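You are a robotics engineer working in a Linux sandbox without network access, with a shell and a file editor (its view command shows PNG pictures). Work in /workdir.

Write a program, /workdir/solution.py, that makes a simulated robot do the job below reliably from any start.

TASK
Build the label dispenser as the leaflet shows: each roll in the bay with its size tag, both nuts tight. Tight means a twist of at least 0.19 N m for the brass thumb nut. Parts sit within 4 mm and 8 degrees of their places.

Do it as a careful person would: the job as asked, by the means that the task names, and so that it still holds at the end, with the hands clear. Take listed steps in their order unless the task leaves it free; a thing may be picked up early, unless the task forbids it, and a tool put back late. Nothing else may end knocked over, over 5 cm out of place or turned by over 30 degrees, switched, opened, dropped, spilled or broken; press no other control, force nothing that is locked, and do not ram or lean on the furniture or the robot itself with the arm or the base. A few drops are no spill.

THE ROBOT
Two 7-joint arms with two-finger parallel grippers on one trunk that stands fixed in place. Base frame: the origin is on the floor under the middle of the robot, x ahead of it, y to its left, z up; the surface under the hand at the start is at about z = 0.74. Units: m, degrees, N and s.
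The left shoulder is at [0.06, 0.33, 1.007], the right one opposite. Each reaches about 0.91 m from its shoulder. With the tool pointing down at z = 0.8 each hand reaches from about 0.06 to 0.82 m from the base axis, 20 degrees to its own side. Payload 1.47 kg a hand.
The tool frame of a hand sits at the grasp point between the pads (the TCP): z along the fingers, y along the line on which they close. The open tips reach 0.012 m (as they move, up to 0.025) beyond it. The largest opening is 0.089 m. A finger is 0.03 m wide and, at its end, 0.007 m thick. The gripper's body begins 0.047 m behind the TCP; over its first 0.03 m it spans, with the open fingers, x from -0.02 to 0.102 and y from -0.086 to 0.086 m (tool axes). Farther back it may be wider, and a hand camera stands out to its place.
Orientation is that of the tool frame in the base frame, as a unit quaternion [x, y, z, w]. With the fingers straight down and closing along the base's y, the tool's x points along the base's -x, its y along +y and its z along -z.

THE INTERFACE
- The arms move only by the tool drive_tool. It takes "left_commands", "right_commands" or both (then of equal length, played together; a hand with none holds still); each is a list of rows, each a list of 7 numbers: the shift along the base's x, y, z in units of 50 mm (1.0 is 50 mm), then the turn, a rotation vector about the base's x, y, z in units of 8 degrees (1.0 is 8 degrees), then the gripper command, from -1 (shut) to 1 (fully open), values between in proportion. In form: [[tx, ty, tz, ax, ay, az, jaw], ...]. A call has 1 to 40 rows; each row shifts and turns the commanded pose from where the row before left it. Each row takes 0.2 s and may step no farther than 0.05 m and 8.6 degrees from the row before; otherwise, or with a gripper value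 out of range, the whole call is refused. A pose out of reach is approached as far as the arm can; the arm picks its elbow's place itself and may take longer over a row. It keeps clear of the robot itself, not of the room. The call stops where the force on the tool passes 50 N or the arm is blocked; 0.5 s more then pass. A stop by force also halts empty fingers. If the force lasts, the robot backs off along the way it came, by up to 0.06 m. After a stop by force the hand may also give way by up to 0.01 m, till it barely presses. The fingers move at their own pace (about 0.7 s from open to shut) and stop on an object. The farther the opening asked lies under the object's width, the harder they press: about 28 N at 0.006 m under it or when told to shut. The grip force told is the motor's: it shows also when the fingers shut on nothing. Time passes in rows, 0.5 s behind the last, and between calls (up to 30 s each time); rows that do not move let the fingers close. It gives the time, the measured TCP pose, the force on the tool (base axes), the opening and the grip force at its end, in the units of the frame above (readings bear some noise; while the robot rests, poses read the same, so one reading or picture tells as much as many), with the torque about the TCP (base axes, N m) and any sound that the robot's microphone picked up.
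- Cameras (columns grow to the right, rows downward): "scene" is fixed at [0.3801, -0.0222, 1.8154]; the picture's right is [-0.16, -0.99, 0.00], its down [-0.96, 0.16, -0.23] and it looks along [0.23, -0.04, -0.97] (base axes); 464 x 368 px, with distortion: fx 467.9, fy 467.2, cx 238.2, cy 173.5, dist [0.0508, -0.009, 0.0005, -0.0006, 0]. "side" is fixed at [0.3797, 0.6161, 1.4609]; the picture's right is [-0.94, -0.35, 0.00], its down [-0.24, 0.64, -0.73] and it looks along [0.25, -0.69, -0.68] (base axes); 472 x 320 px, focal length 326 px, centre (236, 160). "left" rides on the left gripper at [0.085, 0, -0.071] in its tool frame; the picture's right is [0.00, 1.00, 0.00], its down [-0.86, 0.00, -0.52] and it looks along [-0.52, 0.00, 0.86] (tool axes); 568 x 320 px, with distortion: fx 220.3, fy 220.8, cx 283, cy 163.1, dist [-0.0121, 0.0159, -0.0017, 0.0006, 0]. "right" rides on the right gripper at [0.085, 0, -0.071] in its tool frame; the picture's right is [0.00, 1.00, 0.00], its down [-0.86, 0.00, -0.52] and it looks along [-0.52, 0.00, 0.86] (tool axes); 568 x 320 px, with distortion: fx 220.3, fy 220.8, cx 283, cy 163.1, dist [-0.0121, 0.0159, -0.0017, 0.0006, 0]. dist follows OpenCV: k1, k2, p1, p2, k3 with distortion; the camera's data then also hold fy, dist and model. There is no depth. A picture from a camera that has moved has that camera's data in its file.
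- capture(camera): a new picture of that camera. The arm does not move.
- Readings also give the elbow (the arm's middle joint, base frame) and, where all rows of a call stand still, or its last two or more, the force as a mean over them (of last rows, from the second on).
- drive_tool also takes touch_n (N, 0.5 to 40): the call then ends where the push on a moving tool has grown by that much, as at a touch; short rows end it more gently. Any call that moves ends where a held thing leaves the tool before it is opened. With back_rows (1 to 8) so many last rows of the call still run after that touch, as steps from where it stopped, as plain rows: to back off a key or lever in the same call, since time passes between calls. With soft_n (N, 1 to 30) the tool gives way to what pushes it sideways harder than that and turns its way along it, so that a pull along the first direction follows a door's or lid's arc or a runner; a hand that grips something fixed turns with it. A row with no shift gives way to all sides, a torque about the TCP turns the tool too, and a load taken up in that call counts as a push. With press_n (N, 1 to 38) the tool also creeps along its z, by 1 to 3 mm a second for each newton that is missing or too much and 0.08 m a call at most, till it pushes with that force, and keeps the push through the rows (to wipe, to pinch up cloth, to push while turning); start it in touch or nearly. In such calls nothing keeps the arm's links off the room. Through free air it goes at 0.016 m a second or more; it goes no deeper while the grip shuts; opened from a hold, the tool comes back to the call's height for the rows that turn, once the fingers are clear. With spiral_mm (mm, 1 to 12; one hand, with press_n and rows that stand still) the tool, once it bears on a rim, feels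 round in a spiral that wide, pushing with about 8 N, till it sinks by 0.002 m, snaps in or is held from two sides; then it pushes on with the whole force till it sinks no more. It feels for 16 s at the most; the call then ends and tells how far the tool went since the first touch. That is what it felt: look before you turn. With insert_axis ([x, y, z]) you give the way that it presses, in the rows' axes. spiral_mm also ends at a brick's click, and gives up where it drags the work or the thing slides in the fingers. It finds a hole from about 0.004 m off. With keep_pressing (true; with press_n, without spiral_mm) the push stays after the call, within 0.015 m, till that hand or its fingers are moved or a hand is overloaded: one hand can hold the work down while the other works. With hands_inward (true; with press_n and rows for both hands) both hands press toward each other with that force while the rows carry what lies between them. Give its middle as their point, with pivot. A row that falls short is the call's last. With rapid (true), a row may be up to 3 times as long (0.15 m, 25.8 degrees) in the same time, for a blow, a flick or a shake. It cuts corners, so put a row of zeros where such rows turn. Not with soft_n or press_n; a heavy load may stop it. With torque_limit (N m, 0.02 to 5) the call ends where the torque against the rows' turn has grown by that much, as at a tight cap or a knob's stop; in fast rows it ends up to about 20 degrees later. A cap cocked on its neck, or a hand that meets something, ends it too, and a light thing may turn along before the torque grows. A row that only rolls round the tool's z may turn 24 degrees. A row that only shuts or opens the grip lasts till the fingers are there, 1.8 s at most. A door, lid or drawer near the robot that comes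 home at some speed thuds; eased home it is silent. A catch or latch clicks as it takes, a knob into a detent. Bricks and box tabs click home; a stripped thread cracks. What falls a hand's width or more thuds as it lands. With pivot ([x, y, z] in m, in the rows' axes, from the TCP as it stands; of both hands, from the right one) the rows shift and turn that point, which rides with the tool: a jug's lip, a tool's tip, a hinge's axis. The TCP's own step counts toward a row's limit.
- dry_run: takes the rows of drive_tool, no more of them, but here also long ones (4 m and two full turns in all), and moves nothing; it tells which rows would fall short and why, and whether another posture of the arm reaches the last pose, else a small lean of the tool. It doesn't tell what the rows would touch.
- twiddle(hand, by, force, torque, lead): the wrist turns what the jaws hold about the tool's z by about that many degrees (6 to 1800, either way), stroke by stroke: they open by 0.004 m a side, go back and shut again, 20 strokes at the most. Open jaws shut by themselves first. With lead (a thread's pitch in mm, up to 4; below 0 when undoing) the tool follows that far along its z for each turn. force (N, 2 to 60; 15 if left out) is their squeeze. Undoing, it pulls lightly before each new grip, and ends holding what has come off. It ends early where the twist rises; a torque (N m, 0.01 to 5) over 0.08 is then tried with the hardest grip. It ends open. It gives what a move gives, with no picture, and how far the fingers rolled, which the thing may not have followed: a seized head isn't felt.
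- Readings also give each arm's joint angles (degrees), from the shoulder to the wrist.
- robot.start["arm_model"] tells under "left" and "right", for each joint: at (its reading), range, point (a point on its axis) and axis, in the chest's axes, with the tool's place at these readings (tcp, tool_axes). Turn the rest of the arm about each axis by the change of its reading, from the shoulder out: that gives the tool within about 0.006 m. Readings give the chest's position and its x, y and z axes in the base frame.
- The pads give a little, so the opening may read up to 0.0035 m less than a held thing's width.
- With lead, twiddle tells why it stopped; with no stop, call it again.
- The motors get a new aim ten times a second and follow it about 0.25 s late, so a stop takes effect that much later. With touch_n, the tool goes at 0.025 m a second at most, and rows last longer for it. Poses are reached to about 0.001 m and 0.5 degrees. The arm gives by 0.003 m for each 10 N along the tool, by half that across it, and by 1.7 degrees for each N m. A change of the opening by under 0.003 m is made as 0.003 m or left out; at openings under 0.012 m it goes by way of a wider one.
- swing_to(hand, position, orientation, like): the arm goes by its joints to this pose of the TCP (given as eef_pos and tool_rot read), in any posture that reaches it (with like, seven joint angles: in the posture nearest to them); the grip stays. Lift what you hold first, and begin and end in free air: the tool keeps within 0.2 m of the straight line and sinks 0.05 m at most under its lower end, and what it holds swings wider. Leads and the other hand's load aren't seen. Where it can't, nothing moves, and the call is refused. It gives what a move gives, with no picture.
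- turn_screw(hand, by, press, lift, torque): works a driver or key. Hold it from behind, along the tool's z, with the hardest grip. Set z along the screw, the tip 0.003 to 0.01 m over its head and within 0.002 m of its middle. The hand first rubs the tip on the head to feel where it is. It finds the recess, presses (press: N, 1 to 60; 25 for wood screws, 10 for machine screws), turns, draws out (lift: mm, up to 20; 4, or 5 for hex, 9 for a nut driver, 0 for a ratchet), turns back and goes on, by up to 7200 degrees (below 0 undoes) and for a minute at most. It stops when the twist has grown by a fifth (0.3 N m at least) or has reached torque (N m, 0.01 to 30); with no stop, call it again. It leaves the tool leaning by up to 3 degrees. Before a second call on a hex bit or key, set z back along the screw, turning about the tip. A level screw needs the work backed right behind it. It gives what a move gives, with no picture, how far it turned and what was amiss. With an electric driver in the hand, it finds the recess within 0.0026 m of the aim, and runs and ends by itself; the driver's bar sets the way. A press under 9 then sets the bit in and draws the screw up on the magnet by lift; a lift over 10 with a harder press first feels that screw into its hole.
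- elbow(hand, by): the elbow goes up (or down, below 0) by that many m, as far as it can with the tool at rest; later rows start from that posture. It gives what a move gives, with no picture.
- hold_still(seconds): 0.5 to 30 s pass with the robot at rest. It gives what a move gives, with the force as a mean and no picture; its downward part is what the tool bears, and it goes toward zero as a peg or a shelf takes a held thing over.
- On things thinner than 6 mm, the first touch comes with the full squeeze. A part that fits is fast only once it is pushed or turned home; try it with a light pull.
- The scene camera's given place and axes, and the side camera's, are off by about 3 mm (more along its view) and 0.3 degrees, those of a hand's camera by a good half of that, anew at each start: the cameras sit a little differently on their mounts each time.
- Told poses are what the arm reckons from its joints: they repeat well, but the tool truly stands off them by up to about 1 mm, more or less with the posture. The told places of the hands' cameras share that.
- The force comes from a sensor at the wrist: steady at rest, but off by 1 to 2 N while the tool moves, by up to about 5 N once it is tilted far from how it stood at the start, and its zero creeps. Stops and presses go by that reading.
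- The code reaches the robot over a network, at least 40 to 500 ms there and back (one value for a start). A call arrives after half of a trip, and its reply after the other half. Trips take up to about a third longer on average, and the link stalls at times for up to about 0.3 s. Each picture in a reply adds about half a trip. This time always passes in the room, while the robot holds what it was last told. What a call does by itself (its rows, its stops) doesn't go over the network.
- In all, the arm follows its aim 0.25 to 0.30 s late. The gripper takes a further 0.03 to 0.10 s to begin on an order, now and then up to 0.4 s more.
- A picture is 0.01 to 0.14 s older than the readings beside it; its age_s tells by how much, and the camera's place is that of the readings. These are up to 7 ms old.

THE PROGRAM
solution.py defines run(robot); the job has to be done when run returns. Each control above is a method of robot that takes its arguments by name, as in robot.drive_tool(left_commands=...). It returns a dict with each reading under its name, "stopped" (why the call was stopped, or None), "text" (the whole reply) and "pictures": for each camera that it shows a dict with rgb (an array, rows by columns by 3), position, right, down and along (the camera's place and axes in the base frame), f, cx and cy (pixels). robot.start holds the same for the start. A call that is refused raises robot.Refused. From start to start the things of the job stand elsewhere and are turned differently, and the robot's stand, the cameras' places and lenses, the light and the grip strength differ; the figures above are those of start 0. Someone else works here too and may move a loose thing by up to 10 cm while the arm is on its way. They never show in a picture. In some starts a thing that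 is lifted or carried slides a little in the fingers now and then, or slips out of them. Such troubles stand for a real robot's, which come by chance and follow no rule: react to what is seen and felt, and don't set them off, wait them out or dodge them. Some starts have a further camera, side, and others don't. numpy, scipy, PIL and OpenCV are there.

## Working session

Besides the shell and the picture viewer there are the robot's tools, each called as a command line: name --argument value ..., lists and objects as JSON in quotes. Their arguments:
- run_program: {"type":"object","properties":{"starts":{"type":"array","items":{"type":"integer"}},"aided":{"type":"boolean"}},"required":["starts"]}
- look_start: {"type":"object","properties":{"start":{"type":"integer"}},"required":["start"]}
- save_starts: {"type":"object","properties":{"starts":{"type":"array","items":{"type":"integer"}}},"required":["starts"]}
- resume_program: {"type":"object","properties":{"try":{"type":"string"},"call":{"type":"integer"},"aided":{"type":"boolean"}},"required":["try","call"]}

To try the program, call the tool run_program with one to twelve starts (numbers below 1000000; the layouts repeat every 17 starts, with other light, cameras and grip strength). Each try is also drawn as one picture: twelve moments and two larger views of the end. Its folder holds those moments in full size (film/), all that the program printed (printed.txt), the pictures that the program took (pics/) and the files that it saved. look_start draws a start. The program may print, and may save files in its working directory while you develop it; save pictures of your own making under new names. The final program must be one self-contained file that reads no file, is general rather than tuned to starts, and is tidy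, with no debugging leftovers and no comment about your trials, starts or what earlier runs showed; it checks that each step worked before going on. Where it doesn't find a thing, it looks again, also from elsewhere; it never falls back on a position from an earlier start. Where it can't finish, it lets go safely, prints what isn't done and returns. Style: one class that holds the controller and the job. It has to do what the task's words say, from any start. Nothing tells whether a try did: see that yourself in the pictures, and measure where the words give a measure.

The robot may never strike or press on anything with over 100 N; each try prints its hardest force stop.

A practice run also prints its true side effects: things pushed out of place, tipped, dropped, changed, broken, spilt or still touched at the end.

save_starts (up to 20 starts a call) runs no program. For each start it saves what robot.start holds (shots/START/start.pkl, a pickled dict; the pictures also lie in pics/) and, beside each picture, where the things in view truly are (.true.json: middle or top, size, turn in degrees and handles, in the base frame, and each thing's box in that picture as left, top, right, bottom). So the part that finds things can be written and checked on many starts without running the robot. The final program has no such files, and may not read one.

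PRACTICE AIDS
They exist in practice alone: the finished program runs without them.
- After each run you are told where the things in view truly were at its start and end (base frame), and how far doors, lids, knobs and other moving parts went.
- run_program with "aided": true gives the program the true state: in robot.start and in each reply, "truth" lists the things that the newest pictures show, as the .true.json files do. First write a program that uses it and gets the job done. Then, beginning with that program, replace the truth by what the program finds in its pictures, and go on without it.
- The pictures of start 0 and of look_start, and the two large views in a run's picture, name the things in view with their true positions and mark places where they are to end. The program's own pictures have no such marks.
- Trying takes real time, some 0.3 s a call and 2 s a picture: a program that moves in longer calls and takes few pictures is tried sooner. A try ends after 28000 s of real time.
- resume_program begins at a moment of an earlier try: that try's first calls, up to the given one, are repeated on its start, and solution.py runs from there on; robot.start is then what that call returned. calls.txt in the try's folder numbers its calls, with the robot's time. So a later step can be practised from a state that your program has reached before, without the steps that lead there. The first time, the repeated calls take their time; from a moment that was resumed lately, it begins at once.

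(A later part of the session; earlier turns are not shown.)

View /workdir/v/b.png

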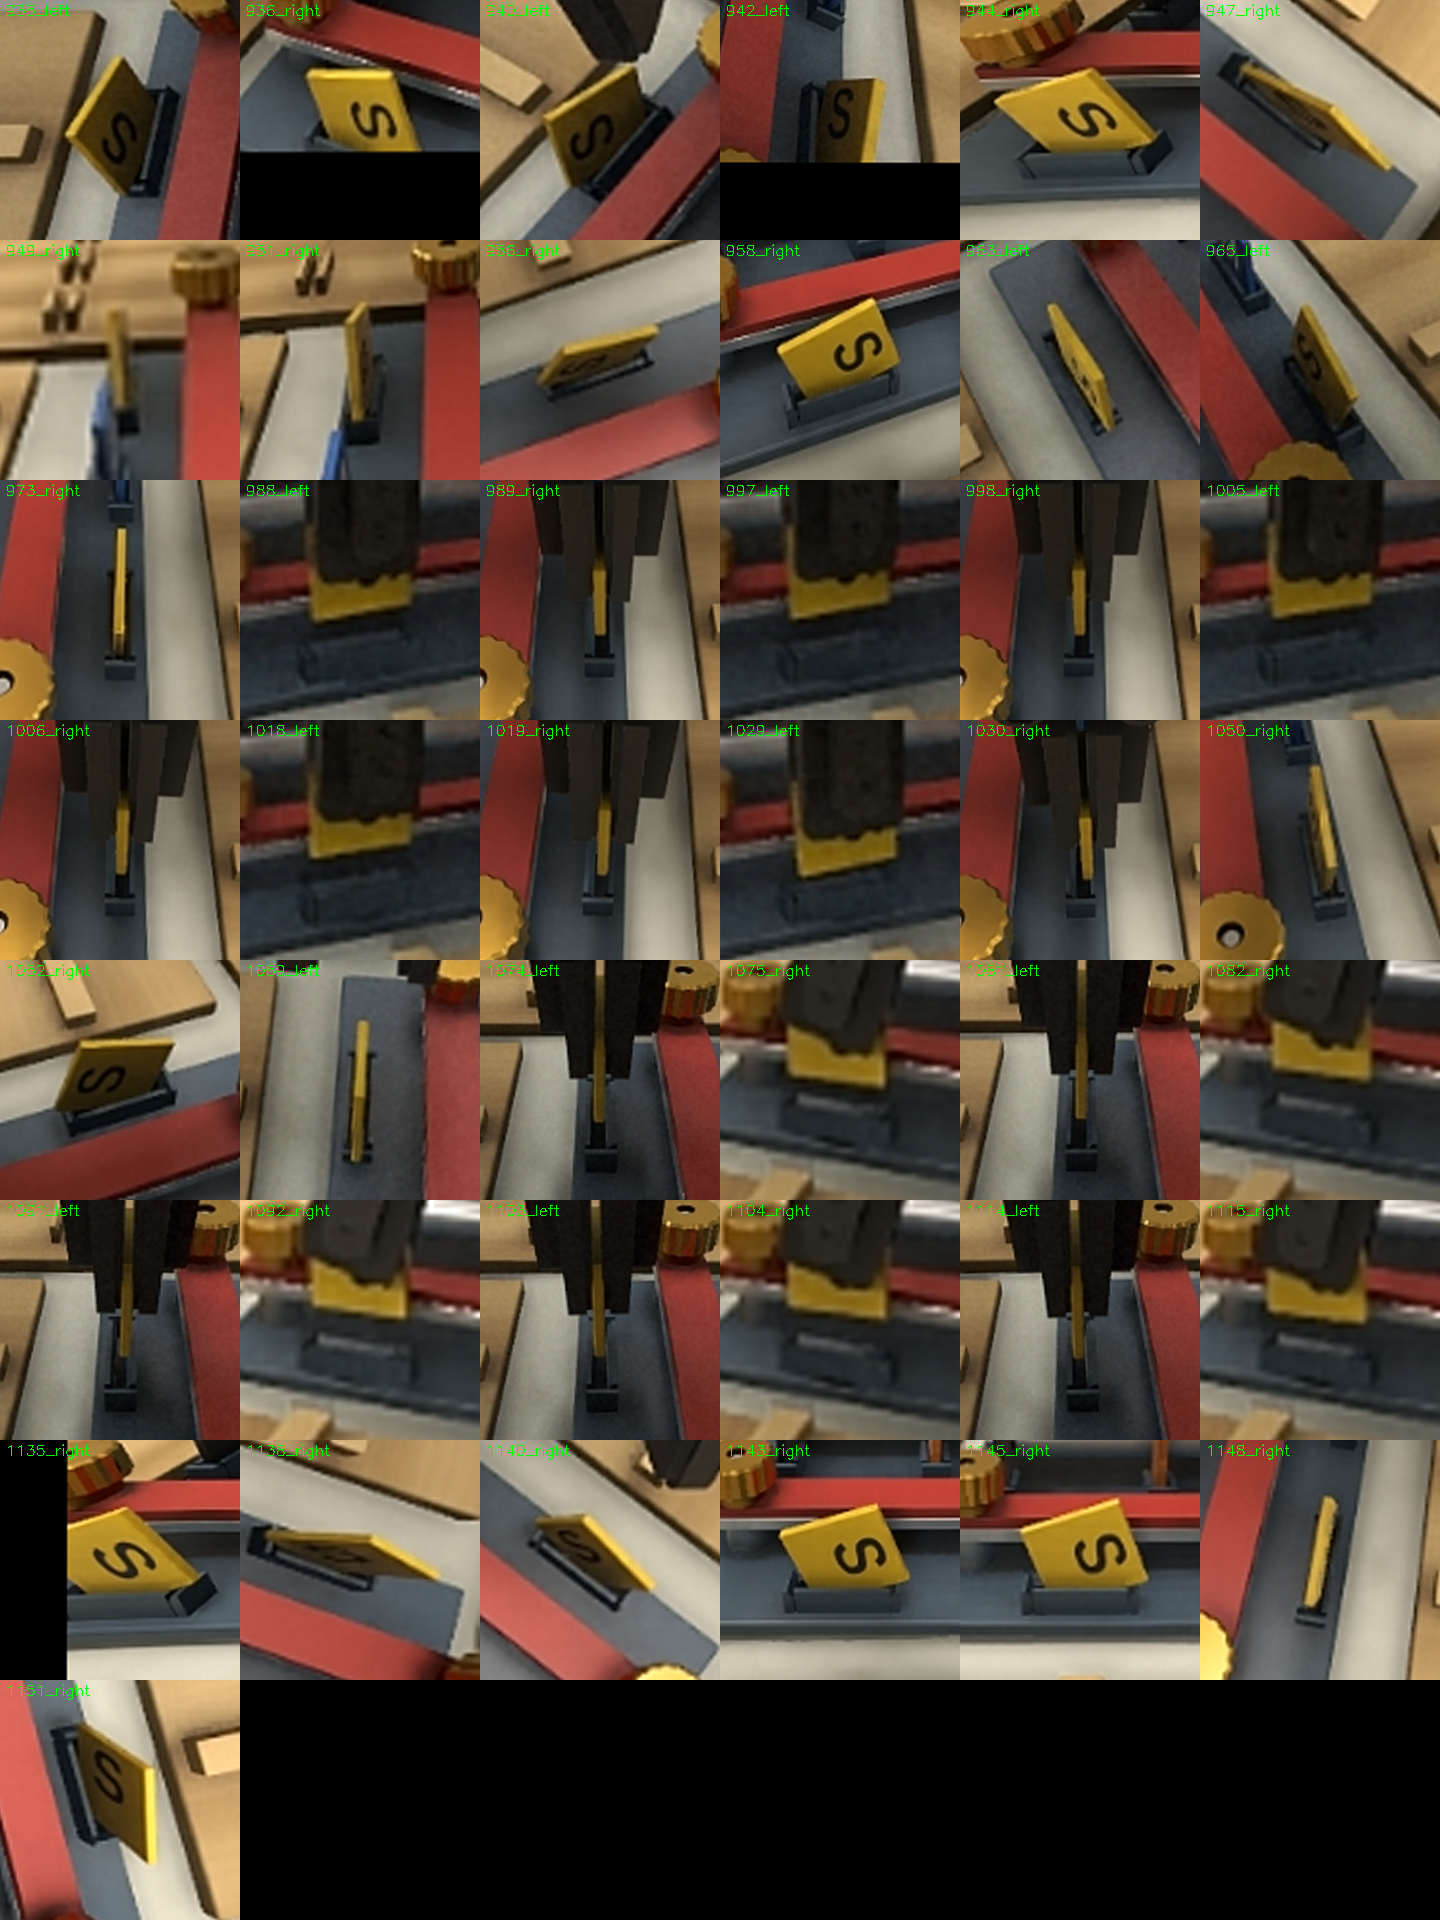

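View /workdir/v/a.png

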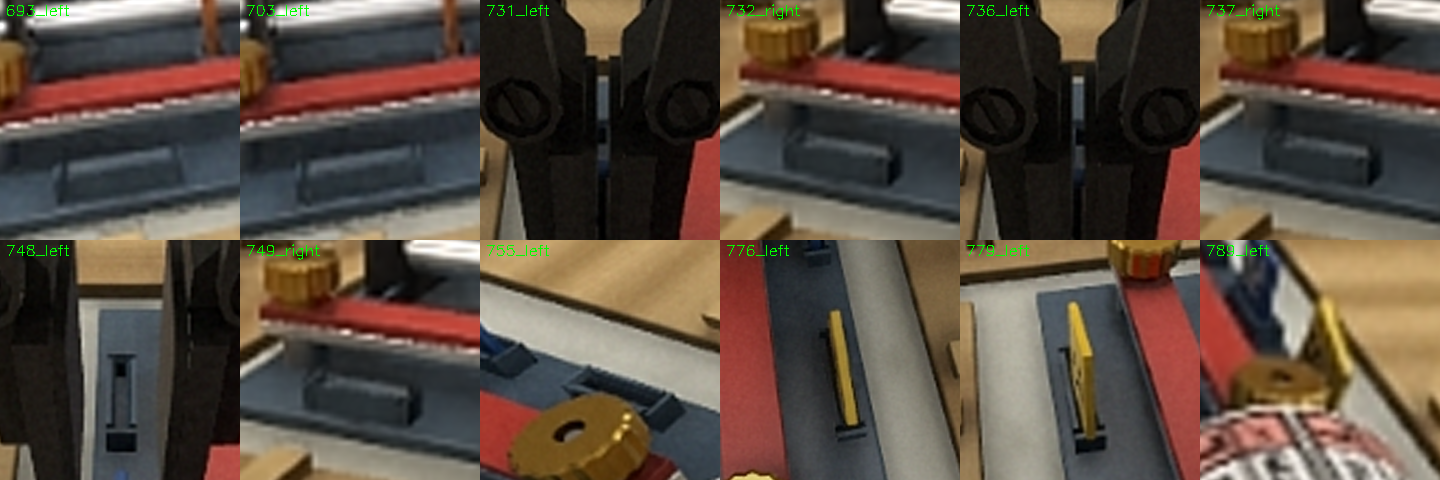

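```bash
cd /workdir && cat src/e_search.py
```

```text
# ---------------------------------------------------------------- finding parts

def open_pixels(view, known):
    """A map, at a third of the picture's size, of where no known thing covers the view."""
    grid = np.stack(np.meshgrid(*(np.arange(1, n + 2, 3) for n in view.size)), -1)
    eye = view.pose[:3, 3]
    far = eye + 2 * sight_lines(view, grid)
    free = np.ones(len(far), bool)
    for model, T, grow in list(known) + view.blockers:
        back = inverse(T)
        free &= ~blocked(model, apply(back, eye), apply(back, far), grow)
    return free.reshape(grid.shape[:2])


def colours_at(view, free, points, colours):
    """How well points (camera frame) match colours, and whether nothing known hides them."""
    pixels = project(view, points)
    u, v = np.moveaxis(np.clip(pixels + .5, 0, view.size - 1).astype(np.int32), -1, 0)
    return view.colours[colours, v, u] / np.float32(255), free[v // 3, u // 3] & in_picture(view, pixels, 0)


def colour_score(kind, views, masks, poses, count=96):
    """For many poses at once, how far the pictures have the part's colours within its outline and not round it."""
    aspects, (score, agreed, asked) = kind.aspects, np.zeros((3, len(poses)))
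    gain, toll = np.resize(np.float32([1.5, 1.5, -3.6]), count), np.resize(np.float32([.22, .22, 0]), count)
    for view, free in zip(views, masks):
        C = (inverse(view.pose) @ poses).astype(np.float32)
        reach = kind.model.radius * view.focal[0] / np.maximum(C[:, 2, 3], .05)
        near = in_picture(view, project(view, C[:, :3, 3]), -reach[:, None])
        R, centres = C[near, :3, :3], C[near, None, :3, 3]
        side = (-(centres @ R)[:, 0] @ DIRECTIONS.T).argmax(1)
        colours = aspects.colours[side, :count]
        match, shown = colours_at(view, free, aspects.points[side, :count] @ np.swapaxes(R, 1, 2) + centres, colours)
        if kind.glossy:
            shown &= (gain < 0) | ((aspects.points[side, :count] * poses[near, None, 2, :3]).sum(2) > 3 * MM)
        size = np.minimum(aspects.areas[side] * view.focal[0] ** 2 / (centres[:, 0] ** 2).sum(1) / 300, 1)
        score[near] += size * ((match * gain - toll) * shown).mean(1)
        own = shown & (colours == kind.colour) & (gain > 0)
        agreed[near] += size * (match * own).mean(1)
        asked[near] += size * own.mean(1)
    return np.minimum(score, score * agreed / (asked + .1))


def scattered(poses, spread, count, rng, frame=np.eye(3)):
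    """Random poses round each of the given ones; spread is in m and rad along the frame's axes."""
    noise = (rng.normal(size=(len(poses), count, 6)) * spread).reshape(-1, 2, 3) @ frame.T
    noise[::count] = 0
    result = np.repeat(poses, count, 0)
    result[:, :3, 3] += noise[:, 0]
    result[:, :3, :3] = Rotation.from_rotvec(noise[:, 1]).as_matrix() @ result[:, :3, :3]
    return result


def resting_poses(kind, views, masks, levels, area, rng, tilt=0., count=60000):
    """Random ways for a part to lie on given levels in an area (middle, half sizes), where the pictures have its colour.

    Most of them lean, by about tilt."""
    eyes, rays = np.zeros((2, 0, 3))
    for view, free in zip(views, masks):
        v, u = np.nonzero(view.colours[kind.colour] > 150)
        pixels = rng.permutation(np.c_[u, v][free[v // 3, u // 3]])[:6000]
        if len(pixels):
            rays = np.vstack([rays, sight_lines(view, pixels)])
            eyes = np.vstack([eyes, np.tile(view.pose[:3, 3], (len(pixels), 1))])

    def reaching(heights):
        return eyes + rays * ((heights - eyes[:, 2]) / np.minimum(rays[:, 2], -1e-3))[:, None]

    inside = np.flatnonzero((np.abs(reaching(max(levels))[:, :2] - area[0][:2]) < np.add(area[1], .03)).all(1))
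    if not len(inside):
        return np.zeros((0, 4, 4))
    pick = rng.choice(inside, count)
    eyes, rays = eyes[pick], rays[pick]
    rests = np.array(kind.rests + kind.rests[:1])
    which = rng.integers(len(rests), size=count)
    poses = np.tile(np.eye(4), (count, 1, 1))
    yaws = rng.uniform(0, 4, (count, 1))
    yaws[::3] = np.round(yaws[::3])  # things on trays tend to lie square
    leans = rng.normal(size=(count, 3)) * [tilt, tilt, 0] * rng.choice([0, .5, 1.2], (count, 1))
    poses[:, :3, :3] = (Rotation.from_rotvec(leans) * Rotation.from_rotvec(yaws * np.pi / 2 * Z)).as_matrix() @ rests[which]
    poses[:, 2, 3] = rng.choice(levels, count) - (np.float32(poses[:, 2, :3]) @ np.float32(kind.model.corners.T)).min(1)
    own = kind.probes.points[kind.probes.colours == kind.colour]
    offsets = (poses[:, :3, :3] @ rng.choice(own, count)[..., None])[..., 0]
    spots = reaching(poses[:, 2, 3] + offsets[:, 2])
    poses[:, :2, 3] = (spots - offsets)[:, :2]
    agreed, asked = np.zeros((2, count))
    for view, free in zip(views, masks):
        match, shown = colours_at(view, free, apply(inverse(view.pose), spots), kind.colour)
        agreed, asked = agreed + match * shown, asked + shown
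    _, cell, crowd = np.unique(np.round(spots[:, :2] / .025) @ [1, 1000], return_inverse=True, return_counts=True)
    chance = (agreed / (asked + 1)) ** 2 / (crowd[cell] + 30) * (np.abs(poses[:, :2, 3] - area[0][:2]) < area[1]).all(1)
    best = np.argsort(-chance / rng.random(count))[:count // 6]
    return poses[best[chance[best] > 0]]


def outline_gap(kind, A, B):
    """How far (m) the part's ends are apart in two poses, its symmetries aside."""
    error = gap(A, nearest_twin(kind, B, A))
    return np.linalg.norm(error[:3]) + np.linalg.norm(error[3:]) * kind.model.radius


def nearest_twin(kind, T, other):
    """Of the poses that look the same as T, the one that is turned most like the other."""
    twins = T @ kind.symmetries
    twin = twins[np.einsum('nij,ij->n', twins[:, :3, :3], other[:3, :3]).argmax()]
    if kind.round:
        R = twin[:3, :3].T @ other[:3, :3]
        twin = twin @ pose(rotation=turn(Z, np.arctan2(R[1, 0] - R[0, 1], R[0, 0] + R[1, 1]) / DEG))
    return twin


def settled(kind, T):
    """T with a round part's y axis level, and without a tilt that is too small to be real."""
    if kind.round:
        axis = T[:3, 2]
        y = unit(np.cross(Z if abs(axis[2]) < .95 else X, axis))
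        T = pose(T[:3, 3], np.c_[np.cross(y, axis), y, axis])
    up = T[:3, :3] @ (np.eye(3)[np.abs(T[2, :3]).argmax()] * np.sign(T[2, :3]))
    tilt = np.cross(up, Z)
    return nudged(T, np.r_[0, 0, 0, tilt]) if np.linalg.norm(tilt) * kind.model.radius < 2.5 * MM else T


def best_poses(kind, views, masks, poses, spread, rng, count, frame=np.eye(3)):
    """Distinct poses among the given ones that fit the colours best, each improved by random steps."""
    def distinct(poses, scores, count, apart):
        kept = []
        ends = np.abs(poses[:, :3, :3]) @ kind.model.corners.max(0)
        marks = np.c_[poses[:, :3, 3], ends, poses[:, :3, 2] * kind.model.radius * (len(kind.symmetries) == 24)]
        while len(kept) < count and len(scores) and scores.max() > -np.inf:
            kept.append(scores.argmax())
            scores[np.linalg.norm(marks - marks[kept[-1]], axis=1) < apart] = -np.inf
        return poses[kept]

    size = kind.model.radius
    poses = distinct(poses, colour_score(kind, views, masks, poses, 36), 4 * count, .25 * min(size, .06))
    if not len(poses):
        return poses
    for scale, probes in ((1.5, 48), (1, 48), (.7, 48), (.5, 96), (.35, 96), (.25, 96), (.15, 96)):
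        trials = scattered(poses, np.multiply(spread, scale), 40, rng, frame)
        scores = colour_score(kind, views, masks, trials, probes).reshape(len(poses), -1)
        poses = trials.reshape(len(poses), -1, 4, 4)[np.arange(len(poses)), scores.argmax(1)]
        if scale < .6:
            poses = distinct(poses, scores.max(1), count, .15 * min(size, .04))
    return poses


def judge(kind, views, T, known):
    """How well a pose agrees with the pictures: shares of edges and of colours found, and points in view.

    Pictures from near count for more."""
    sums, count, probes = np.zeros((3, 2)), 0, kind.probes
    for view in views:
        C = inverse(view.pose) @ T
        points, tangents = visible_edges(view, kind.model, T, known)
        if len(points) > 8:
            offset, weight = match_edges(view, *edge_lines(view, C, points, tangents), 1.)
            edges = np.minimum(weight / .3, 1) * np.exp(-.5 * (offset / .9) ** 2)
            seen = (unit(inverse(C)[:3, 3] - probes.points) * probes.normals).sum(1) > .2
            if kind.glossy:  # its sides mirror what it lies on
                seen &= probes.normals @ T[2, :3] > .55
            seen[seen] = in_sight(view, apply(T, probes.points[seen]), known)
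            u, v = (project(view, apply(C, probes.points[seen])) + .5).astype(int).T
            colours = view.colours[probes.colours[seen], v, u] / 255
            nearness = min((view.focal[0] / max(C[2, 3], .1) / 1000) ** 2, 2)
            sums += nearness * np.array([(a.sum(), len(a))
                                         for a in (edges, colours, colours[probes.colours[seen] == kind.colour])])
            count += len(points)
    edges, *colours = (sums[:, 0] + [0, 2, 2]) / (sums[:, 1] + [1, 4, 4])
    return Record(pose=T, edges=edges, colour=min(colours), pattern=colours[0], seen=count / len(kind.model.points),
                  quality=edges * min(colours))


def loose_spread(kind):
    """How well the pose of a part that has been found is known."""
    swing = min(7 * DEG, 2.5 * MM / kind.model.radius)
    return np.array([2 * MM, 2 * MM, 1.5 * MM, swing / 3, swing / 3, swing])


def convincing(fit):
    return fit.edges > .5 and fit.colour > (.3 if fit.edges > .62 else .4) and fit.seen > .4


def beyond_doubt(fit):
    return convincing(fit) and fit.edges > .62


def letter_up(views, T, known):
    """A tag's pose, turned in its plane so that the edge which its letter is nearest to is the top."""
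    band = np.array(list(product(np.linspace(-7, 7, 12), (0,), np.linspace(7.5, 12, 5)))) * MM
    turns, ink = [T @ pose(rotation=turn(Y, a)) for a in range(0, 360, 90)], np.zeros((4, 2))
    for view, (k, turned) in product(views, enumerate(turns)):
        line = view.pose[:3, 3] - T[:3, 3]
        facing = unit(line) @ T[:3, 1]
        points = apply(turned, band + 1.5 * MM * np.sign(facing) * Y)
        points = points[in_sight(view, points, known) & ((points[:, 2] > view.table + 18 * MM) | (abs(T[2, 1]) > .5))]
        if abs(facing) > .3 and len(points):
            pixels = project(view, apply(inverse(view.pose), points))
            slope = np.hypot(*(sample(image, pixels)[:, 0] for image in view.slope))
            ink[k] += facing ** 2 / (line @ line) * np.array([slope.sum(), len(slope)])
    ink = ink[:, 0] / (ink[:, 1] + .1 * ink[:, 1].max() + 1e-9)
    return turns[(ink - np.roll(ink, 2) + .005 * np.array([turned[2, 2] for turned in turns])).argmax()]


def edge_terms(kind, views, T, known, count=10000):
    """For each view that shows the part, up to so many of its visible edge points and their tangents."""
    terms = [(view, *visible_edges(view, kind.model, T, known)) for view in views]
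    return [(view, p[::len(p) // count + 1], t[::len(p) // count + 1]) for view, p, t in terms if len(p) > 8]


def edge_score(terms, poses):
    """For many poses at once, how much of the part's edges falls on edges in the pictures."""
    score = np.zeros(len(poses))
    for view, points, tangents in terms:
        if len(points):
            pixels, normals = edge_lines(view, inverse(view.pose) @ poses, points, tangents)
            strength = (contrast(view, pixels, normals) ** 2).sum(-1) * in_picture(view, pixels)
            score += (strength / (strength + .05 ** 2)).sum(1)
    return score


def shaken(kind, views, T, known, spread, rng, frame=np.eye(3)):
    """The pose near T with the best edge score."""
    terms = edge_terms(kind, views, T, known, 120)
    poses = T[None]
    for scale, count, keep in ((1, 400, 8), (.4, 40, 4), (.15, 40, 1)):
        poses = scattered(poses, np.multiply(spread, scale), count, rng, frame)
        poses = poses[np.argsort(-edge_score(terms, poses), kind='stable')[:keep]]
    return poses[0]


def slid(kind, views, T, known, reach):
    """A long part slid along itself, by reach at most, to where its ends and holes show."""
    terms = []
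    for view, points, tangents in edge_terms(kind, views, T, known):
        across = np.abs(tangents @ kind.length) < .6
        terms.append((view, points[across], tangents[across]))
    shifts = np.linspace(-reach, reach, 2 * int(reach / MM) + 1)
    poses = np.array([T @ pose(shift * kind.length) for shift in shifts])
    return poses[((edge_score(terms, poses) + 1) * (1 - .2 * np.abs(shifts) / reach)).argmax()]


def refine(kind, views, T, known, spread, frame=np.eye(3), reaches=((3, 2.5, 2, 1.5), (1.2, 1, .8, .7))):
    """Fits a pose to the pictures' edges and judges it."""
    for stage in reaches:
        terms = edge_terms(kind, views, T, known, 400)
        backs = [inverse(view.pose) for view, _, _ in terms]

        def moved(x, start=T):
            return nudged(start, np.r_[frame @ x[:3], frame @ x[3:]])

        T = moved(align(terms, lambda x: backs @ moved(x) if terms else [], spread, stage)[0])
    return judge(kind, views, T, known)


def anchor(view, base, known):
    """Takes the arm's small error of place out of a view, by where the base shows in it."""
    points, tangents = visible_edges(view, base.kind.model, base.pose, known, 2)
    if len(points) > 60:
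        x = align([(view, points, tangents)], lambda x: [inverse(nudged(view.pose, x)) @ base.pose],
                  [.6 * MM] * 3 + [.08 * DEG] * 3, (2, 1.5, 1.2, 1, .8))[0]
        view.pose = nudged(view.pose, x)
```

```bash
cd /workdir && cat src/c_vision.py; sed -n 1,288p src/h_look.py
```

```text
# ---------------------------------------------------------------- pictures

def camera_pose(picture):
    axes = np.array([picture['right'], picture['down'], picture['along']], float).T
    return pose(picture['position'], Rotation.from_matrix(axes).as_matrix())


def chroma(rgb):
    """Brightness and the two log colour ratios of each pixel."""
    smooth = cv2.GaussianBlur(np.asarray(rgb, np.float32), (0, 0), .7)
    logs = np.log(smooth + 8)
    return smooth.mean(2), logs[..., :2] - logs[..., 1:]


def colour_cast(picture):
    """The camera's colour cast: the one that makes both the trays' and the table's hues commonest."""
    bright, ratios = chroma(picture['rgb'])
    counts = np.histogram2d(*ratios[(bright > 50) & (bright < 235)].T, [np.arange(-.305, .8, .01)] * 2)[0]
    counts = cv2.GaussianBlur(counts, (0, 0), 2.5)
    casts = np.array(list(product(range(-12, 13), repeat=2)))
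    score = -(casts ** 2).sum(1) / 60
    for hue in (WOOD_HUE, TABLE_HUE):
        score += np.log(counts[tuple((casts + np.round(np.multiply(hue, 100)).astype(int) + 30).T)] + 1)
    return casts[score.argmax()] / 100


def colour_maps(rgb, cast):
    """For each of COLOURS, how well each pixel matches it, from 0 to 255."""
    def step(value):
        return 1 / (1 + np.exp(-np.clip(value, -20, 20)))

    bright, ratios = chroma(rgb)
    ratios = ratios - np.float32(cast)
    a, b = ratios[..., 0], ratios[..., 1]
    strength, maps = np.hypot(a, b), {}
    for name, (first, last, least, most) in PAINTS.items():
        after, before = (b * np.cos(k * DEG) - a * np.sin(k * DEG) for k in (first, last))
        within = np.minimum(np.minimum(after, -before), most - strength)
        maps[name] = step(np.minimum(within, strength - least) / .015)
        if name == 'blue':  # it fades in the shade, where it comes near the colour of the base
            maps[name] = np.maximum(step(np.minimum(within, strength - least * np.clip(.45 + bright / 150, 0, 1)) / .015),
                                    .5 * step(np.minimum(within + .03, strength - .4 * least) / .015))
    grey = np.hypot(a - .03, b - .03)
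    logs = np.log(np.asarray(rgb, np.float32).mean(2) + 20)
    spread = np.sqrt(np.maximum(cv2.blur(logs * logs, (7, 7)) - cv2.blur(logs, (7, 7)) ** 2, 0))
    maps['black'] = step((45 - bright) / 5) * step((.36 - grey) / .03) * step((a + b + .24) / .03)
    maps['dark'] = np.maximum(maps['black'], step((100 - bright) / 6) * step((.15 - grey) / .03) * step((a + b + .05) / .02))
    maps['silver'] = (step((bright - 48) / 6) * step((.2 - grey) / .03) * step((a + .04) / .015) *
                      step((cv2.GaussianBlur(a - b, (0, 0), 1) + .045 + .1 * np.maximum(b - .08, 0)) / .008))
    maps['print'] = cv2.blur(step((spread - .11) / .025) * step((.22 - grey) / .04) * step((bright - 30) / 6), (3, 3))
    maps['tint'] = cv2.dilate(step((grey - .2) / .03) * (1 - maps['wood']), np.ones((3, 3)))
    maps['slate'] = step((.01 - a - b) / .02) * step((a + b + .65) / .05) * step((.2 - np.abs(a - b)) / .03)
    for name in ('red', 'brass', 'yellow', 'green', 'blue'):  # blur eats into small patches
        maps[name] = cv2.dilate(maps[name], cv2.getStructuringElement(cv2.MORPH_CROSS, (3, 3)))
    return np.array([maps[name] * 255 for name in COLOURS], np.uint8)


def make_view(picture, cast=(0, 0)):
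    """A picture with its lens, its told pose, its colour classes and its colour gradients."""
    rgb = np.asarray(picture['rgb'], np.float32)
    tone = cv2.transform(cv2.GaussianBlur(rgb, (0, 0), .6),
                         np.array([[.33, .34, .33], [1., -1., 0], [.5, .5, -1.]], np.float32))
    level = cv2.GaussianBlur(tone[..., 0] + 25, (0, 0), 4)[..., None]
    return Record(told=camera_pose(picture), pose=camera_pose(picture), blockers=[], weights=np.ones(3, np.float32),
                  focal=np.array([picture['f'], picture.get('fy', picture['f'])]),
                  centre=np.array([picture['cx'], picture['cy']]),
                  dist=np.asarray(picture.get('dist', np.zeros(5)), float),
                  size=np.array(rgb.shape[1::-1]), colours=colour_maps(rgb, cast),
                  slope=[cv2.Sobel(tone, cv2.CV_32F, *d, scale=1 / 8) / level for d in ((1, 0), (0, 1))])


def dulled(view):
    """A view in which colour counts for more than brightness, for things with highlights."""
    return Record(**{**vars(view), 'weights': np.float32([.3, 1.5, 1.5])})


def project(view, points):
    """Pixels of points given in the camera's frame; far outside the picture if they are not in front."""
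    z = points[..., 2]
    x, y = points[..., 0] / np.maximum(z, 1e-3), points[..., 1] / np.maximum(z, 1e-3)
    k1, k2, p1, p2, k3 = view.dist
    r2 = np.minimum(x * x + y * y, 4.)
    gain = 1 + r2 * (k1 + r2 * (k2 + r2 * k3))
    pixels = np.stack([x * gain + 2 * p1 * x * y + p2 * (r2 + 2 * x * x),
                       y * gain + p1 * (r2 + 2 * y * y) + 2 * p2 * x * y], -1) * view.focal + view.centre
    return np.where((z > .01)[..., None], np.clip(pixels, -9999, 9999), -9999)


def sight_lines(view, pixels):
    """Directions (base frame) in which pixels look."""
    lens = np.array([[view.focal[0], 0, view.centre[0]], [0, view.focal[1], view.centre[1]], [0, 0, 1]])
    flat = cv2.undistortPoints(pixels.reshape(-1, 1, 2).astype(np.float64), lens, view.dist)[:, 0]
    return unit(np.c_[flat, np.ones(len(flat))]) @ view.pose[:3, :3].T


def in_picture(view, pixels, border=3):
    return ((pixels >= border) & (pixels <= view.size - 1 - border)).all(-1)


def sample(image, pixels):
    """Bilinear values of an image at an array of pixels."""
    flat = pixels.reshape(-1, 2).astype(np.float32)
    rows = max(1, -(-len(flat) // 4096))
    grid = np.resize(flat, (rows * min(4096, max(1, len(flat))), 2)).reshape(rows, -1, 2)
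    values = cv2.remap(image, grid, None, cv2.INTER_LINEAR, borderMode=cv2.BORDER_REPLICATE)
    return values.reshape(grid.shape[0] * grid.shape[1], -1)[:len(flat)].reshape(pixels.shape[:-1] + image.shape[2:])


def in_sight(view, points, others):
    """Which points (base frame) the picture shows, given (model, pose, margin) of what may hide them."""
    seen = in_picture(view, project(view, apply(inverse(view.pose), points)))
    for model, T, grow in list(others) + view.blockers:
        back = inverse(T)
        seen[seen] = ~blocked(model, apply(back, view.pose[:3, 3]), apply(back, points[seen]), grow)
    return seen


def visible_edges(view, model, T, others=(), every=1):
    """The model's edge points and tangents (its own frame) that a view shows."""
    eye = apply(inverse(T), view.pose[:3, 3])
    points, tangents = (a[::every] for a in contour(model, eye))
    keep = np.linalg.norm(np.cross(unit(points - eye), tangents), axis=1) > .25
    heights = points @ T[2, :3] + T[2, 3]
    if np.ptp(heights) > 28 * MM and not model.rounds:  # the foot of an upright plate may be in a holder
        keep &= heights > view.table + 15 * MM
    keep[keep] = in_sight(view, apply(T, points[keep]), [(model, T, -.15 * MM), *others])
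    return points[keep], tangents[keep]


def edge_lines(view, T, points, tangents):
    """Pixels and picture normals of edge points; T (one or many) takes them into the camera's frame."""
    R, p = np.swapaxes(T[..., :3, :3], -1, -2), T[..., None, :3, 3]
    pixels = project(view, points @ R + p)
    along = unit(project(view, (points + .5 * MM * tangents) @ R + p) - pixels)
    return pixels, along[..., ::-1] * [-1, 1]


def contrast(view, pixels, normals):
    """Colour gradient along the normals."""
    return (sample(view.slope[0], pixels) * normals[..., :1] + sample(view.slope[1], pixels) * normals[..., 1:]) * view.weights


def match_edges(view, pixels, normals, reach):
    """Offset of the likeliest picture edge along each normal, and a weight for it."""
    steps = np.arange(-np.ceil(2 * reach + 1), np.ceil(2 * reach + 1) + .1, .5)
    line = pixels[:, None] + steps[:, None] * normals[:, None]
    side = 1.2 * normals[:, None, ::-1] * [1, -1]
    profile = np.linalg.norm(sum(contrast(view, line + k * side, normals[:, None]) for k in (-1, 0, 1)) / 3, axis=2)
    left, mid, right = profile[:, :-2], profile[:, 1:-1], profile[:, 2:]
    offsets = steps[1:-1] + .25 * (left - right) / np.minimum(left - 2 * mid + right, -1e-9)
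    strength = mid ** 2 / (mid ** 2 + .05 ** 2) * ((mid > left) & (mid >= right) & (mid > .012))
    best = (strength * np.exp(-.5 * (steps[1:-1] / reach) ** 2)).argmax(1)
    rows = np.arange(len(pixels))
    weight = strength[rows, best] * in_picture(view, pixels)
    return np.where(weight > 0, offsets[rows, best], 0), weight


def align(terms, transforms, spread, reaches=(2.5, 2, 1.5, 1.2, 1, .8, .7, .7)):
    """Robust Gauss-Newton fit of model edges to picture edges.

    terms: (view, points, tangents); transforms(x) gives each term's camera-from-model pose;
    spread: prior standard deviations of x about zero. Gives x, and for each term the share
    of points that have found their edge."""
    spread = np.asarray(spread, float)
    x = np.zeros(len(spread))
    for reach in reaches:
        now = transforms(x)
        moved = [transforms(x + d) for d in np.diag(spread * 1e-3)]
        H, g, support = np.eye(len(x)), -x / spread, []
        for k, (view, points, tangents) in enumerate(terms):
            if not len(points):
                support.append(0.)
                continue
            pixels, normals = edge_lines(view, now[k], points, tangents)
            offset, weight = match_edges(view, pixels, normals, reach)
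            support.append(np.mean((weight > .15) & (np.abs(offset) < 1)))
            J = np.zeros((len(points), len(x)))
            for j, other in enumerate(moved):
                if not np.array_equal(other[k], now[k]):
                    J[:, j] = ((project(view, apply(other[k], points)) - pixels) * normals).sum(1) * 1e3
            weight = weight / (1 + (offset / reach) ** 2) ** 2
            H += J.T @ (J * weight[:, None])
            g += J.T @ (offset * weight)
        x = x + np.linalg.solve(H, g) * spread
    return x, support

    # ------------------------------------------------------------ looking

    def true_pose(self, view):
        return shifted(view.told, self.drift[view.camera]) @ self.mount[view.camera]

    def look(self, camera):
        """A new picture, with the robot's own parts noted as things that hide others."""
        picture = self.robot.capture(camera=camera)['pictures'][camera]
        if camera not in self.cast:
            self.cast[camera] = colour_cast(picture)
        view = make_view(picture, self.cast[camera])
        view.camera, view.table = camera, self.table
        view.pose = self.true_pose(view)
        if camera in HANDS:
            self.misreadings[camera].append(view.told[:3, 3] - apply(self.reading(camera), LENS))
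        view.blockers.append((STAND, np.eye(4), 0))
        for hand in HANDS:
            own = hand == camera
            view.blockers.append((self.hand(hand).seen if own else self.hand(hand).whole,
                                  self.tool(hand), (1 if own else 2) * MM))
            points = forward(self.arms[hand], self.joints(hand)[None])[1][0]
            for a, b in () if own else ((0, 3), (3, 5)):
                R = Rotation.align_vectors([points[b] - points[a]], [Z])[0].as_matrix()
                view.blockers.append((LINK, pose(points[a], R), 0))
        return view

    def viewpoints(self, hand, points, distance, hiding=(), earlier=(), facing=None):
        """Tool poses, the best first, from which a hand's camera sees points well.

        earlier: places that they were seen from; facing: a line to look along, if possible."""
        centre = points.mean(0)
        aim = self.lens[hand][:3, :3] @ unit(np.array([0, -.15, 1]))
        pitches, fars = ((-25, -5, 15, 35), (1, 1.3, 1.7)) if facing is None else ((15, 30, 45), (1, 1.25, 1.5, 1.8, 2.2))
        tools = np.array([pose(centre - R @ (self.lens[hand][:3, 3] + distance * far * aim), R) for far in fars
                          for R in (downward(yaw, pitch) for yaw in range(0, 360, 20) for pitch in pitches)])
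        joints, good = postures(self.arms[hand], tools)
        good[good] = self.in_free_air(hand, tools[good])
        if self.held[OTHER[hand]]:
            good[good] = self.arm_gap(hand, joints[good]) > .04
        tools, joints = tools[good], joints[good]
        eyes = (tools @ self.lens[hand])[:, :3, 3]
        lines = unit(eyes - centre)
        cost = np.linalg.norm(eyes - centre, axis=1) / distance * .7 + np.abs(joints - self.joints(hand)).sum(1) / 900
        for eye in earlier:
            cost += 6 * np.maximum(lines @ unit(eye - centre) - .6, 0)
        if facing is not None:
            cost += 2 * (1 - np.abs(lines @ facing))
        near = [(m, inverse(T), grow) for m, T, grow in hiding if np.linalg.norm(T[:3, 3] - centre) < m.radius + .25]
        order = cost.argsort()[:40]
        for k in order:
            hidden = np.zeros(len(points), bool)
            for model, back, grow in near + [(hand_model(WIDEST).seen, inverse(tools[k]), 2 * MM)]:
                hidden |= blocked(model, apply(back, eyes[k]), apply(back, points), grow)
            local = apply(inverse(tools[k] @ self.lens[hand]), points)
            hidden |= (np.abs(local[:, :2]) > local[:, 2:] * [1.2, .68]).any(1)
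            cost[k] += 3 * hidden.mean()
        return tools[sorted(order, key=lambda k: cost[k])]

    def turn_to(self, hand, points, distance, **wishes):
        """Moves a hand to where its camera sees points."""
        for T in self.viewpoints(hand, points, distance, **wishes)[:6]:
            try:
                self.travel(hand, T)
            except Setback:
                continue
            if self.jaw[hand] < WIDEST:
                self.drive(hand, opening=WIDEST)
            return
        raise Setback('the %s hand finds no place to look from' % hand)

    def look_at(self, hand, points, distance, **wishes):
        self.turn_to(hand, points, distance, **wishes)
        return self.look(hand)

    def nearer_hand(self, position):
        return min(HANDS, key=lambda hand: np.linalg.norm(position - self.arms[hand].points[0]))

    def rough_base(self, view):
        """The base's pose by one picture, if it shows there."""
        kind, masks = self.base.kind, [open_pixels(view, [])]
        spread = np.array([8 * MM, 8 * MM, 1e-6, 1e-6, 1e-6, 3 * DEG])
        guesses = resting_poses(kind, [view], masks, [self.table], ((.6, 0), (.3, .5)), self.rng)
        guesses = [T @ pose(rotation=turn(Z, a)) for T in best_poses(kind, [view], masks, guesses, spread, self.rng, 2)
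                   for a in (0, 180)]
        fits = [refine(kind, [view], shaken(kind, [view], T, [], spread * .7, self.rng), [], spread) for T in guesses]
        fit = max(fits, key=lambda fit: fit.quality, default=None)
        if fit and fit.colour > .6 and fit.edges > .55:
            return fit.pose

    def find_base(self):
        """Finds the base, from the scene camera or else from a hand, and looks at it closely with both hands."""
        for hand in HANDS:
            self.park(hand)
        self.base.pose = self.rough_base(self.look('scene'))
        for hand, y in product(HANDS, (0, .15, -.15)):
            if self.base.pose is None:
                self.base.pose = self.rough_base(self.look_at(hand, np.array([[.55, y, self.table]]), .3))
        if self.base.pose is None:
            raise Setback('the base is nowhere to be seen')
        corners = apply(self.base.pose, np.array(list(product((-.08, 0, .08), (-.14, 0, .14), (.01,)))))
        views = []
        for hand in HANDS[::-1]:
            for _ in range(3):
                views.append(self.look_at(hand, corners, .24, earlier=[v.pose[:3, 3] for v in views if v.camera == hand]))
        self.calibrate(views)
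        return views

    def seat_camera(self, hand, views):
        """Fits a hand camera's seat to the fingers in three of its pictures. Gives the edges that it has used."""
        fingers, eye = fingertip_model(self.opening(hand)), self.lens[hand][:3, 3]
        keep = fingers.points[:, 2] > fingers.corners[:, 2].max() - 27 * MM
        keep &= ~blocked(fingers, eye, 2 * fingers.points - eye, -.25 * MM)
        terms = [(view, fingers.points[keep][k::2], fingers.tangents[keep][k::2]) for k, view in zip((0, 1, 0), views)]

        def fitted(start):
            x, support = align(terms, lambda x: [inverse(self.lens[hand] @ start @ twist(x))] * len(terms),
                               [2 * MM] * 3 + [.17 * DEG] * 3, (5, 4, 3, 2, 1.5, 1, .7))
            return np.mean(support), start @ twist(x)

        starts = np.array(list(product((-3, 0, 3), (-3, 0, 3), (-5, 0, 5)))) * MM
        support, self.mount[hand] = max((fitted(pose(start)) for start in starts), key=lambda fit: fit[0])
        if support < .6:
            raise Setback('the %s fingers do not show clearly' % hand)
        return terms

    def calibrate(self, views):
        """Fits the base's pose and the cameras' seats to the pictures of the base and of the fingers."""
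        kind = self.base.kind
        own = [term for hand in HANDS for term in self.seat_camera(hand, [view for view in views if view.camera == hand])]
        for view in views:
            view.pose = self.true_pose(view)

        spread = np.array([4 * MM, 4 * MM, 2 * MM, 1e-6, 1e-6, .7 * DEG])
        guesses = [shaken(kind, views, self.base.pose, [], spread * k, self.rng) for k in (1, 1.5, 2, 2)]
        fit = max((refine(kind, views, T, [], spread) for T in guesses), key=lambda fit: fit.edges)
        if fit.edges < .45:
            raise Setback('the base does not show clearly')

        terms = [(view, *visible_edges(view, kind.model, fit.pose, [], 2)) for view in views] + own

        def unpack(x):
            return (nudged(fit.pose, x[:6]), dict(zip(HANDS, x[6:12].reshape(2, 3))),
                    {hand: self.mount[hand] @ twist(d) for hand, d in zip(HANDS, x[12:24].reshape(2, 6))})

        def transforms(x):
            base, drift, mount = unpack(x)
            cameras = [nudged(shifted(v.told, drift[v.camera]) @ mount[v.camera], d)
                       for v, d in zip(views, x[24:].reshape(-1, 6))]
            return ([inverse(camera) @ base for camera in cameras] +
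                    [inverse(self.lens[v.camera] @ mount[v.camera]) for v, _, _ in own])

        x = align(terms, transforms, np.r_[spread, [.5 * MM] * 6, ([1.5 * MM] * 3 + [.17 * DEG] * 3) * 2,
                                          ([.3 * MM] * 3 + [.035 * DEG] * 3) * len(views)])[0]
        self.base.pose, drift, mount = unpack(x)
        self.drift.update(drift)
        self.mount.update(mount)
        self.table = self.base.pose[2, 3]
        for view in views:
            view.pose = self.true_pose(view)

    def scan(self, areas, distance, rounds=2, views=()):
        """Pictures of areas (centre, half sizes) of the table, each from several sides."""
        new = []
        for centre, half in areas:
            points = centre + np.array(list(product((-1, 0, 1), (-1, 0, 1), (0,)))) * [*half, 0]
            hand = self.nearer_hand(centre)
            earlier = [v.pose[:3, 3] for v in views if angle(v.pose[:3, 2], centre - v.pose[:3, 3]) < 25]
            for _ in range(rounds):
                try:
                    new.append(self.look_at(hand, points, distance, earlier=earlier))
                    earlier.append(new[-1].pose[:3, 3])
                except Setback:
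                    break
        return new

    def follow_base(self):
        """Looks whether the base has been pushed. If so, it and what is built into it are noted in their new place."""
        kind, old, known = self.base.kind, self.base.pose, self.shapes()
        views = self.scan([(apply(old, [0, y, .01]), (.09, .07)) for y in (-.08, .08)], .24)
        spread = np.array([3 * MM, 3 * MM, 1e-6, 1e-6, 1e-6, DEG])
        guesses = [old] + [shaken(kind, views, old, known, spread * k, self.rng) for k in (1, 2, 4)]
        fit = max((refine(kind, views, T, known, spread) for T in guesses), key=lambda fit: fit.edges)
        if outline_gap(kind, fit.pose, old) > .6 * MM and fit.edges > judge(kind, views, old, known).edges + .03:
            self.base.pose = fit.pose
            for part in self.lying():
                if part.done or np.linalg.norm(gap(part.pose, old @ part.seat)[:3]) < .012:
                    part.pose = fit.pose @ inverse(old) @ part.pose

    def table_areas(self):
        """The table round the base, in pieces that fit into one picture."""
        spots = [(x, y) for y in (-.3, .31) for x in (-.15, .03)] + [(-.17, 0)]
        return [(apply(self.base.pose, [x, y, .02]), (.1, .13)) for x, y in spots]

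    def map_table(self, views):
        """Notes where the trays are, where table and trays are bare, and the rough spots where holders may stand."""
        x, y = np.meshgrid(*(np.arange(2, n, 4) + corner for n, corner in zip(MAP_SIZE, MAP_CORNER)), indexing='ij')
        middle, half = self.work_area()
        inside = (np.abs(x * MM - middle[0]) < half[0]) & (np.abs(y * MM - middle[1]) < half[1])
        points = np.c_[x[inside] * MM, y[inside] * MM, np.full(inside.sum(), self.table + 7 * MM)]
        known = [(model, T, 2 * MM) for model, T, _ in self.shapes() + self.fixed_shapes()]
        sums = np.zeros((3, len(points)))
        for view in views:
            rays = points - view.pose[:3, 3]
            weight = np.maximum(-unit(rays)[:, 2] - .3, 0) / (rays ** 2).sum(1) * in_sight(view, points, known)
            pixels = project(view, apply(inverse(view.pose), points))
            slope = np.sqrt(sum(sample(image, pixels) ** 2 for image in view.slope).sum(1))
            sums += weight * [np.ones(len(points)), sample(view.colours[COLOURS.index('wood')], pixels) / 255,
                              np.minimum(slope, .06)]
        seen = sums[0] > 1
        for grid, values in ((self.wood, sums[1] > .3 * sums[0]), (self.bare, sums[2] < .022 * sums[0])):
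            grid[inside] = np.where(seen, values, grid[inside])
        tops = np.zeros(MAP_SIZE, np.float32)
        for part in self.lying():
            stamp(tops, part.kind.model, part.pose)
        self.wood[np.abs(tops[2::4, 2::4] - self.table) < 7 * MM] = 0  # what lies that low has no tray under it
        trays = cv2.morphologyEx(self.wood, cv2.MORPH_OPEN, np.ones((2, 2)))
        trays = cv2.morphologyEx(trays, cv2.MORPH_CLOSE, np.ones((5, 5)))
        self.boards = np.kron(trays, np.full((4, 4), 8 * MM, np.float32))
        self.rough = np.kron(cv2.morphologyEx(trays & ~self.bare, cv2.MORPH_OPEN, np.ones((3, 3))), np.ones((4, 4), np.float32))

    # ------------------------------------------------------------ finding the parts

    def work_area(self):
        """Middle and half sizes of the table's part that the kit is spread over."""
        return apply(self.base.pose, -.02 * X), (.235, .59)

    def fixed_shapes(self):
        return [(self.base.kind.model, self.base.pose, .2 * MM), (LEAFLET, self.base.pose, 0)]

    def fit(self, part, views, T, spread, frame=np.eye(3), slide=.012):
        """Fits a part to the pictures, from a pose that is known within spread (along the frame's axes)."""
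        kind, known = part.kind, self.shapes([part]) + self.fixed_shapes()
        views = [dulled(view) for view in views] if kind.glossy else views
        fits = []
        for start in (T, shaken(kind, views, T, known, spread, self.rng, frame)):
            if kind.model.radius > .1:
                start = slid(kind, views, refine(kind, views, start, known, spread, frame, ((2, 1.5, 1),)).pose, known, slide)
            fits.append(refine(kind, views, start, known, 2 * spread, frame))
        return max(fits, key=lambda fit: fit.quality)

    def fit_loose(self, part, views, T, slide=.012):
        """Fits a part that lies about; a round one is also tried the other way round."""
        spread = loose_spread(part.kind)
        fit = self.fit(part, views, T, spread, slide=slide)
        if len(part.kind.symmetries) == 24:
            flipped = self.fit(part, views, fit.pose @ pose(rotation=turn(X, 180)), spread)
            return max(fit, flipped, key=lambda fit: fit.edges * fit.pattern)
        return fit

    def search(self, part, views, area=None):
        """The best fit for a part, leaving out what other parts account for; None if it doesn't show.

        Within a given area (middle, half sizes) it may have fallen: it can lean, and lie on the base."""
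        fallen = area is not None
        kind = part.kind = fallen and part.kind.fallen or part.kind
        masks = [open_pixels(view, self.shapes([part]) + self.fixed_shapes()[fallen:]) for view in views]
        levels = self.table + np.array([0, 8, 8, 16] + [0, 8, 8, 21, 28, 38, 50, 62] * fallen) * MM
        tilt = fallen * min(35 * DEG, 25 * MM / kind.model.radius)
        guesses = resting_poses(kind, views, masks, levels, area or self.work_area(), self.rng, tilt)
        swing = min(25 * DEG, 8 * MM / kind.model.radius)
        spread = np.array([6 * MM, 6 * MM, 2 * MM, swing / 3, swing / 3, swing]) * ([1, 1, 2, 3, 3, 1] if fallen else 1)
        guesses = list(best_poses(kind, views, masks, guesses, spread, self.rng, 5))
        if fallen:
            guesses += [T for T in (part.seen, self.seat(part))
                        if T is not None and (np.abs(T[:2, 3] - area[0][:2]) < area[1]).all()]
        best = None
        for T in guesses:
            fit = self.fit_loose(part, views, self.fit(part, views, T, spread / 2.5, slide=.045).pose if fallen else T, .045)
            if convincing(fit) and (not best or fit.quality > best.quality):
                best = fit
            if best and best.edges > .64 and best.colour > .6 and not fallen:
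                break
        return best

    def survey(self):
        """Finds the base, the parts and the trays. What doesn't show is looked for again from other sides."""
        views = self.find_base()
        order = ('roll', 'red strip', 'divider', 'cheek', 'silver strip', 'roller', 'tag', 'nut')
        for rounds in (2, 1, 1):
            views += self.scan(self.table_areas(), .24, rounds, views)
            for name, part in product(order, self.parts):
                fit = part.kind.name.endswith(name) and part.pose is None and self.search(part, views)
                if fit:
                    part.pose = part.seen = fit.pose
            if len(self.lying()) == len(self.parts):
                break
        self.map_table(views)
```

save_starts --starts '[213]'

```text
shots/213: start.pkl, pics/000_scene.true.json, pics/000_right.true.json, pics/000_left.true.json, pics/000_side.true.json
```

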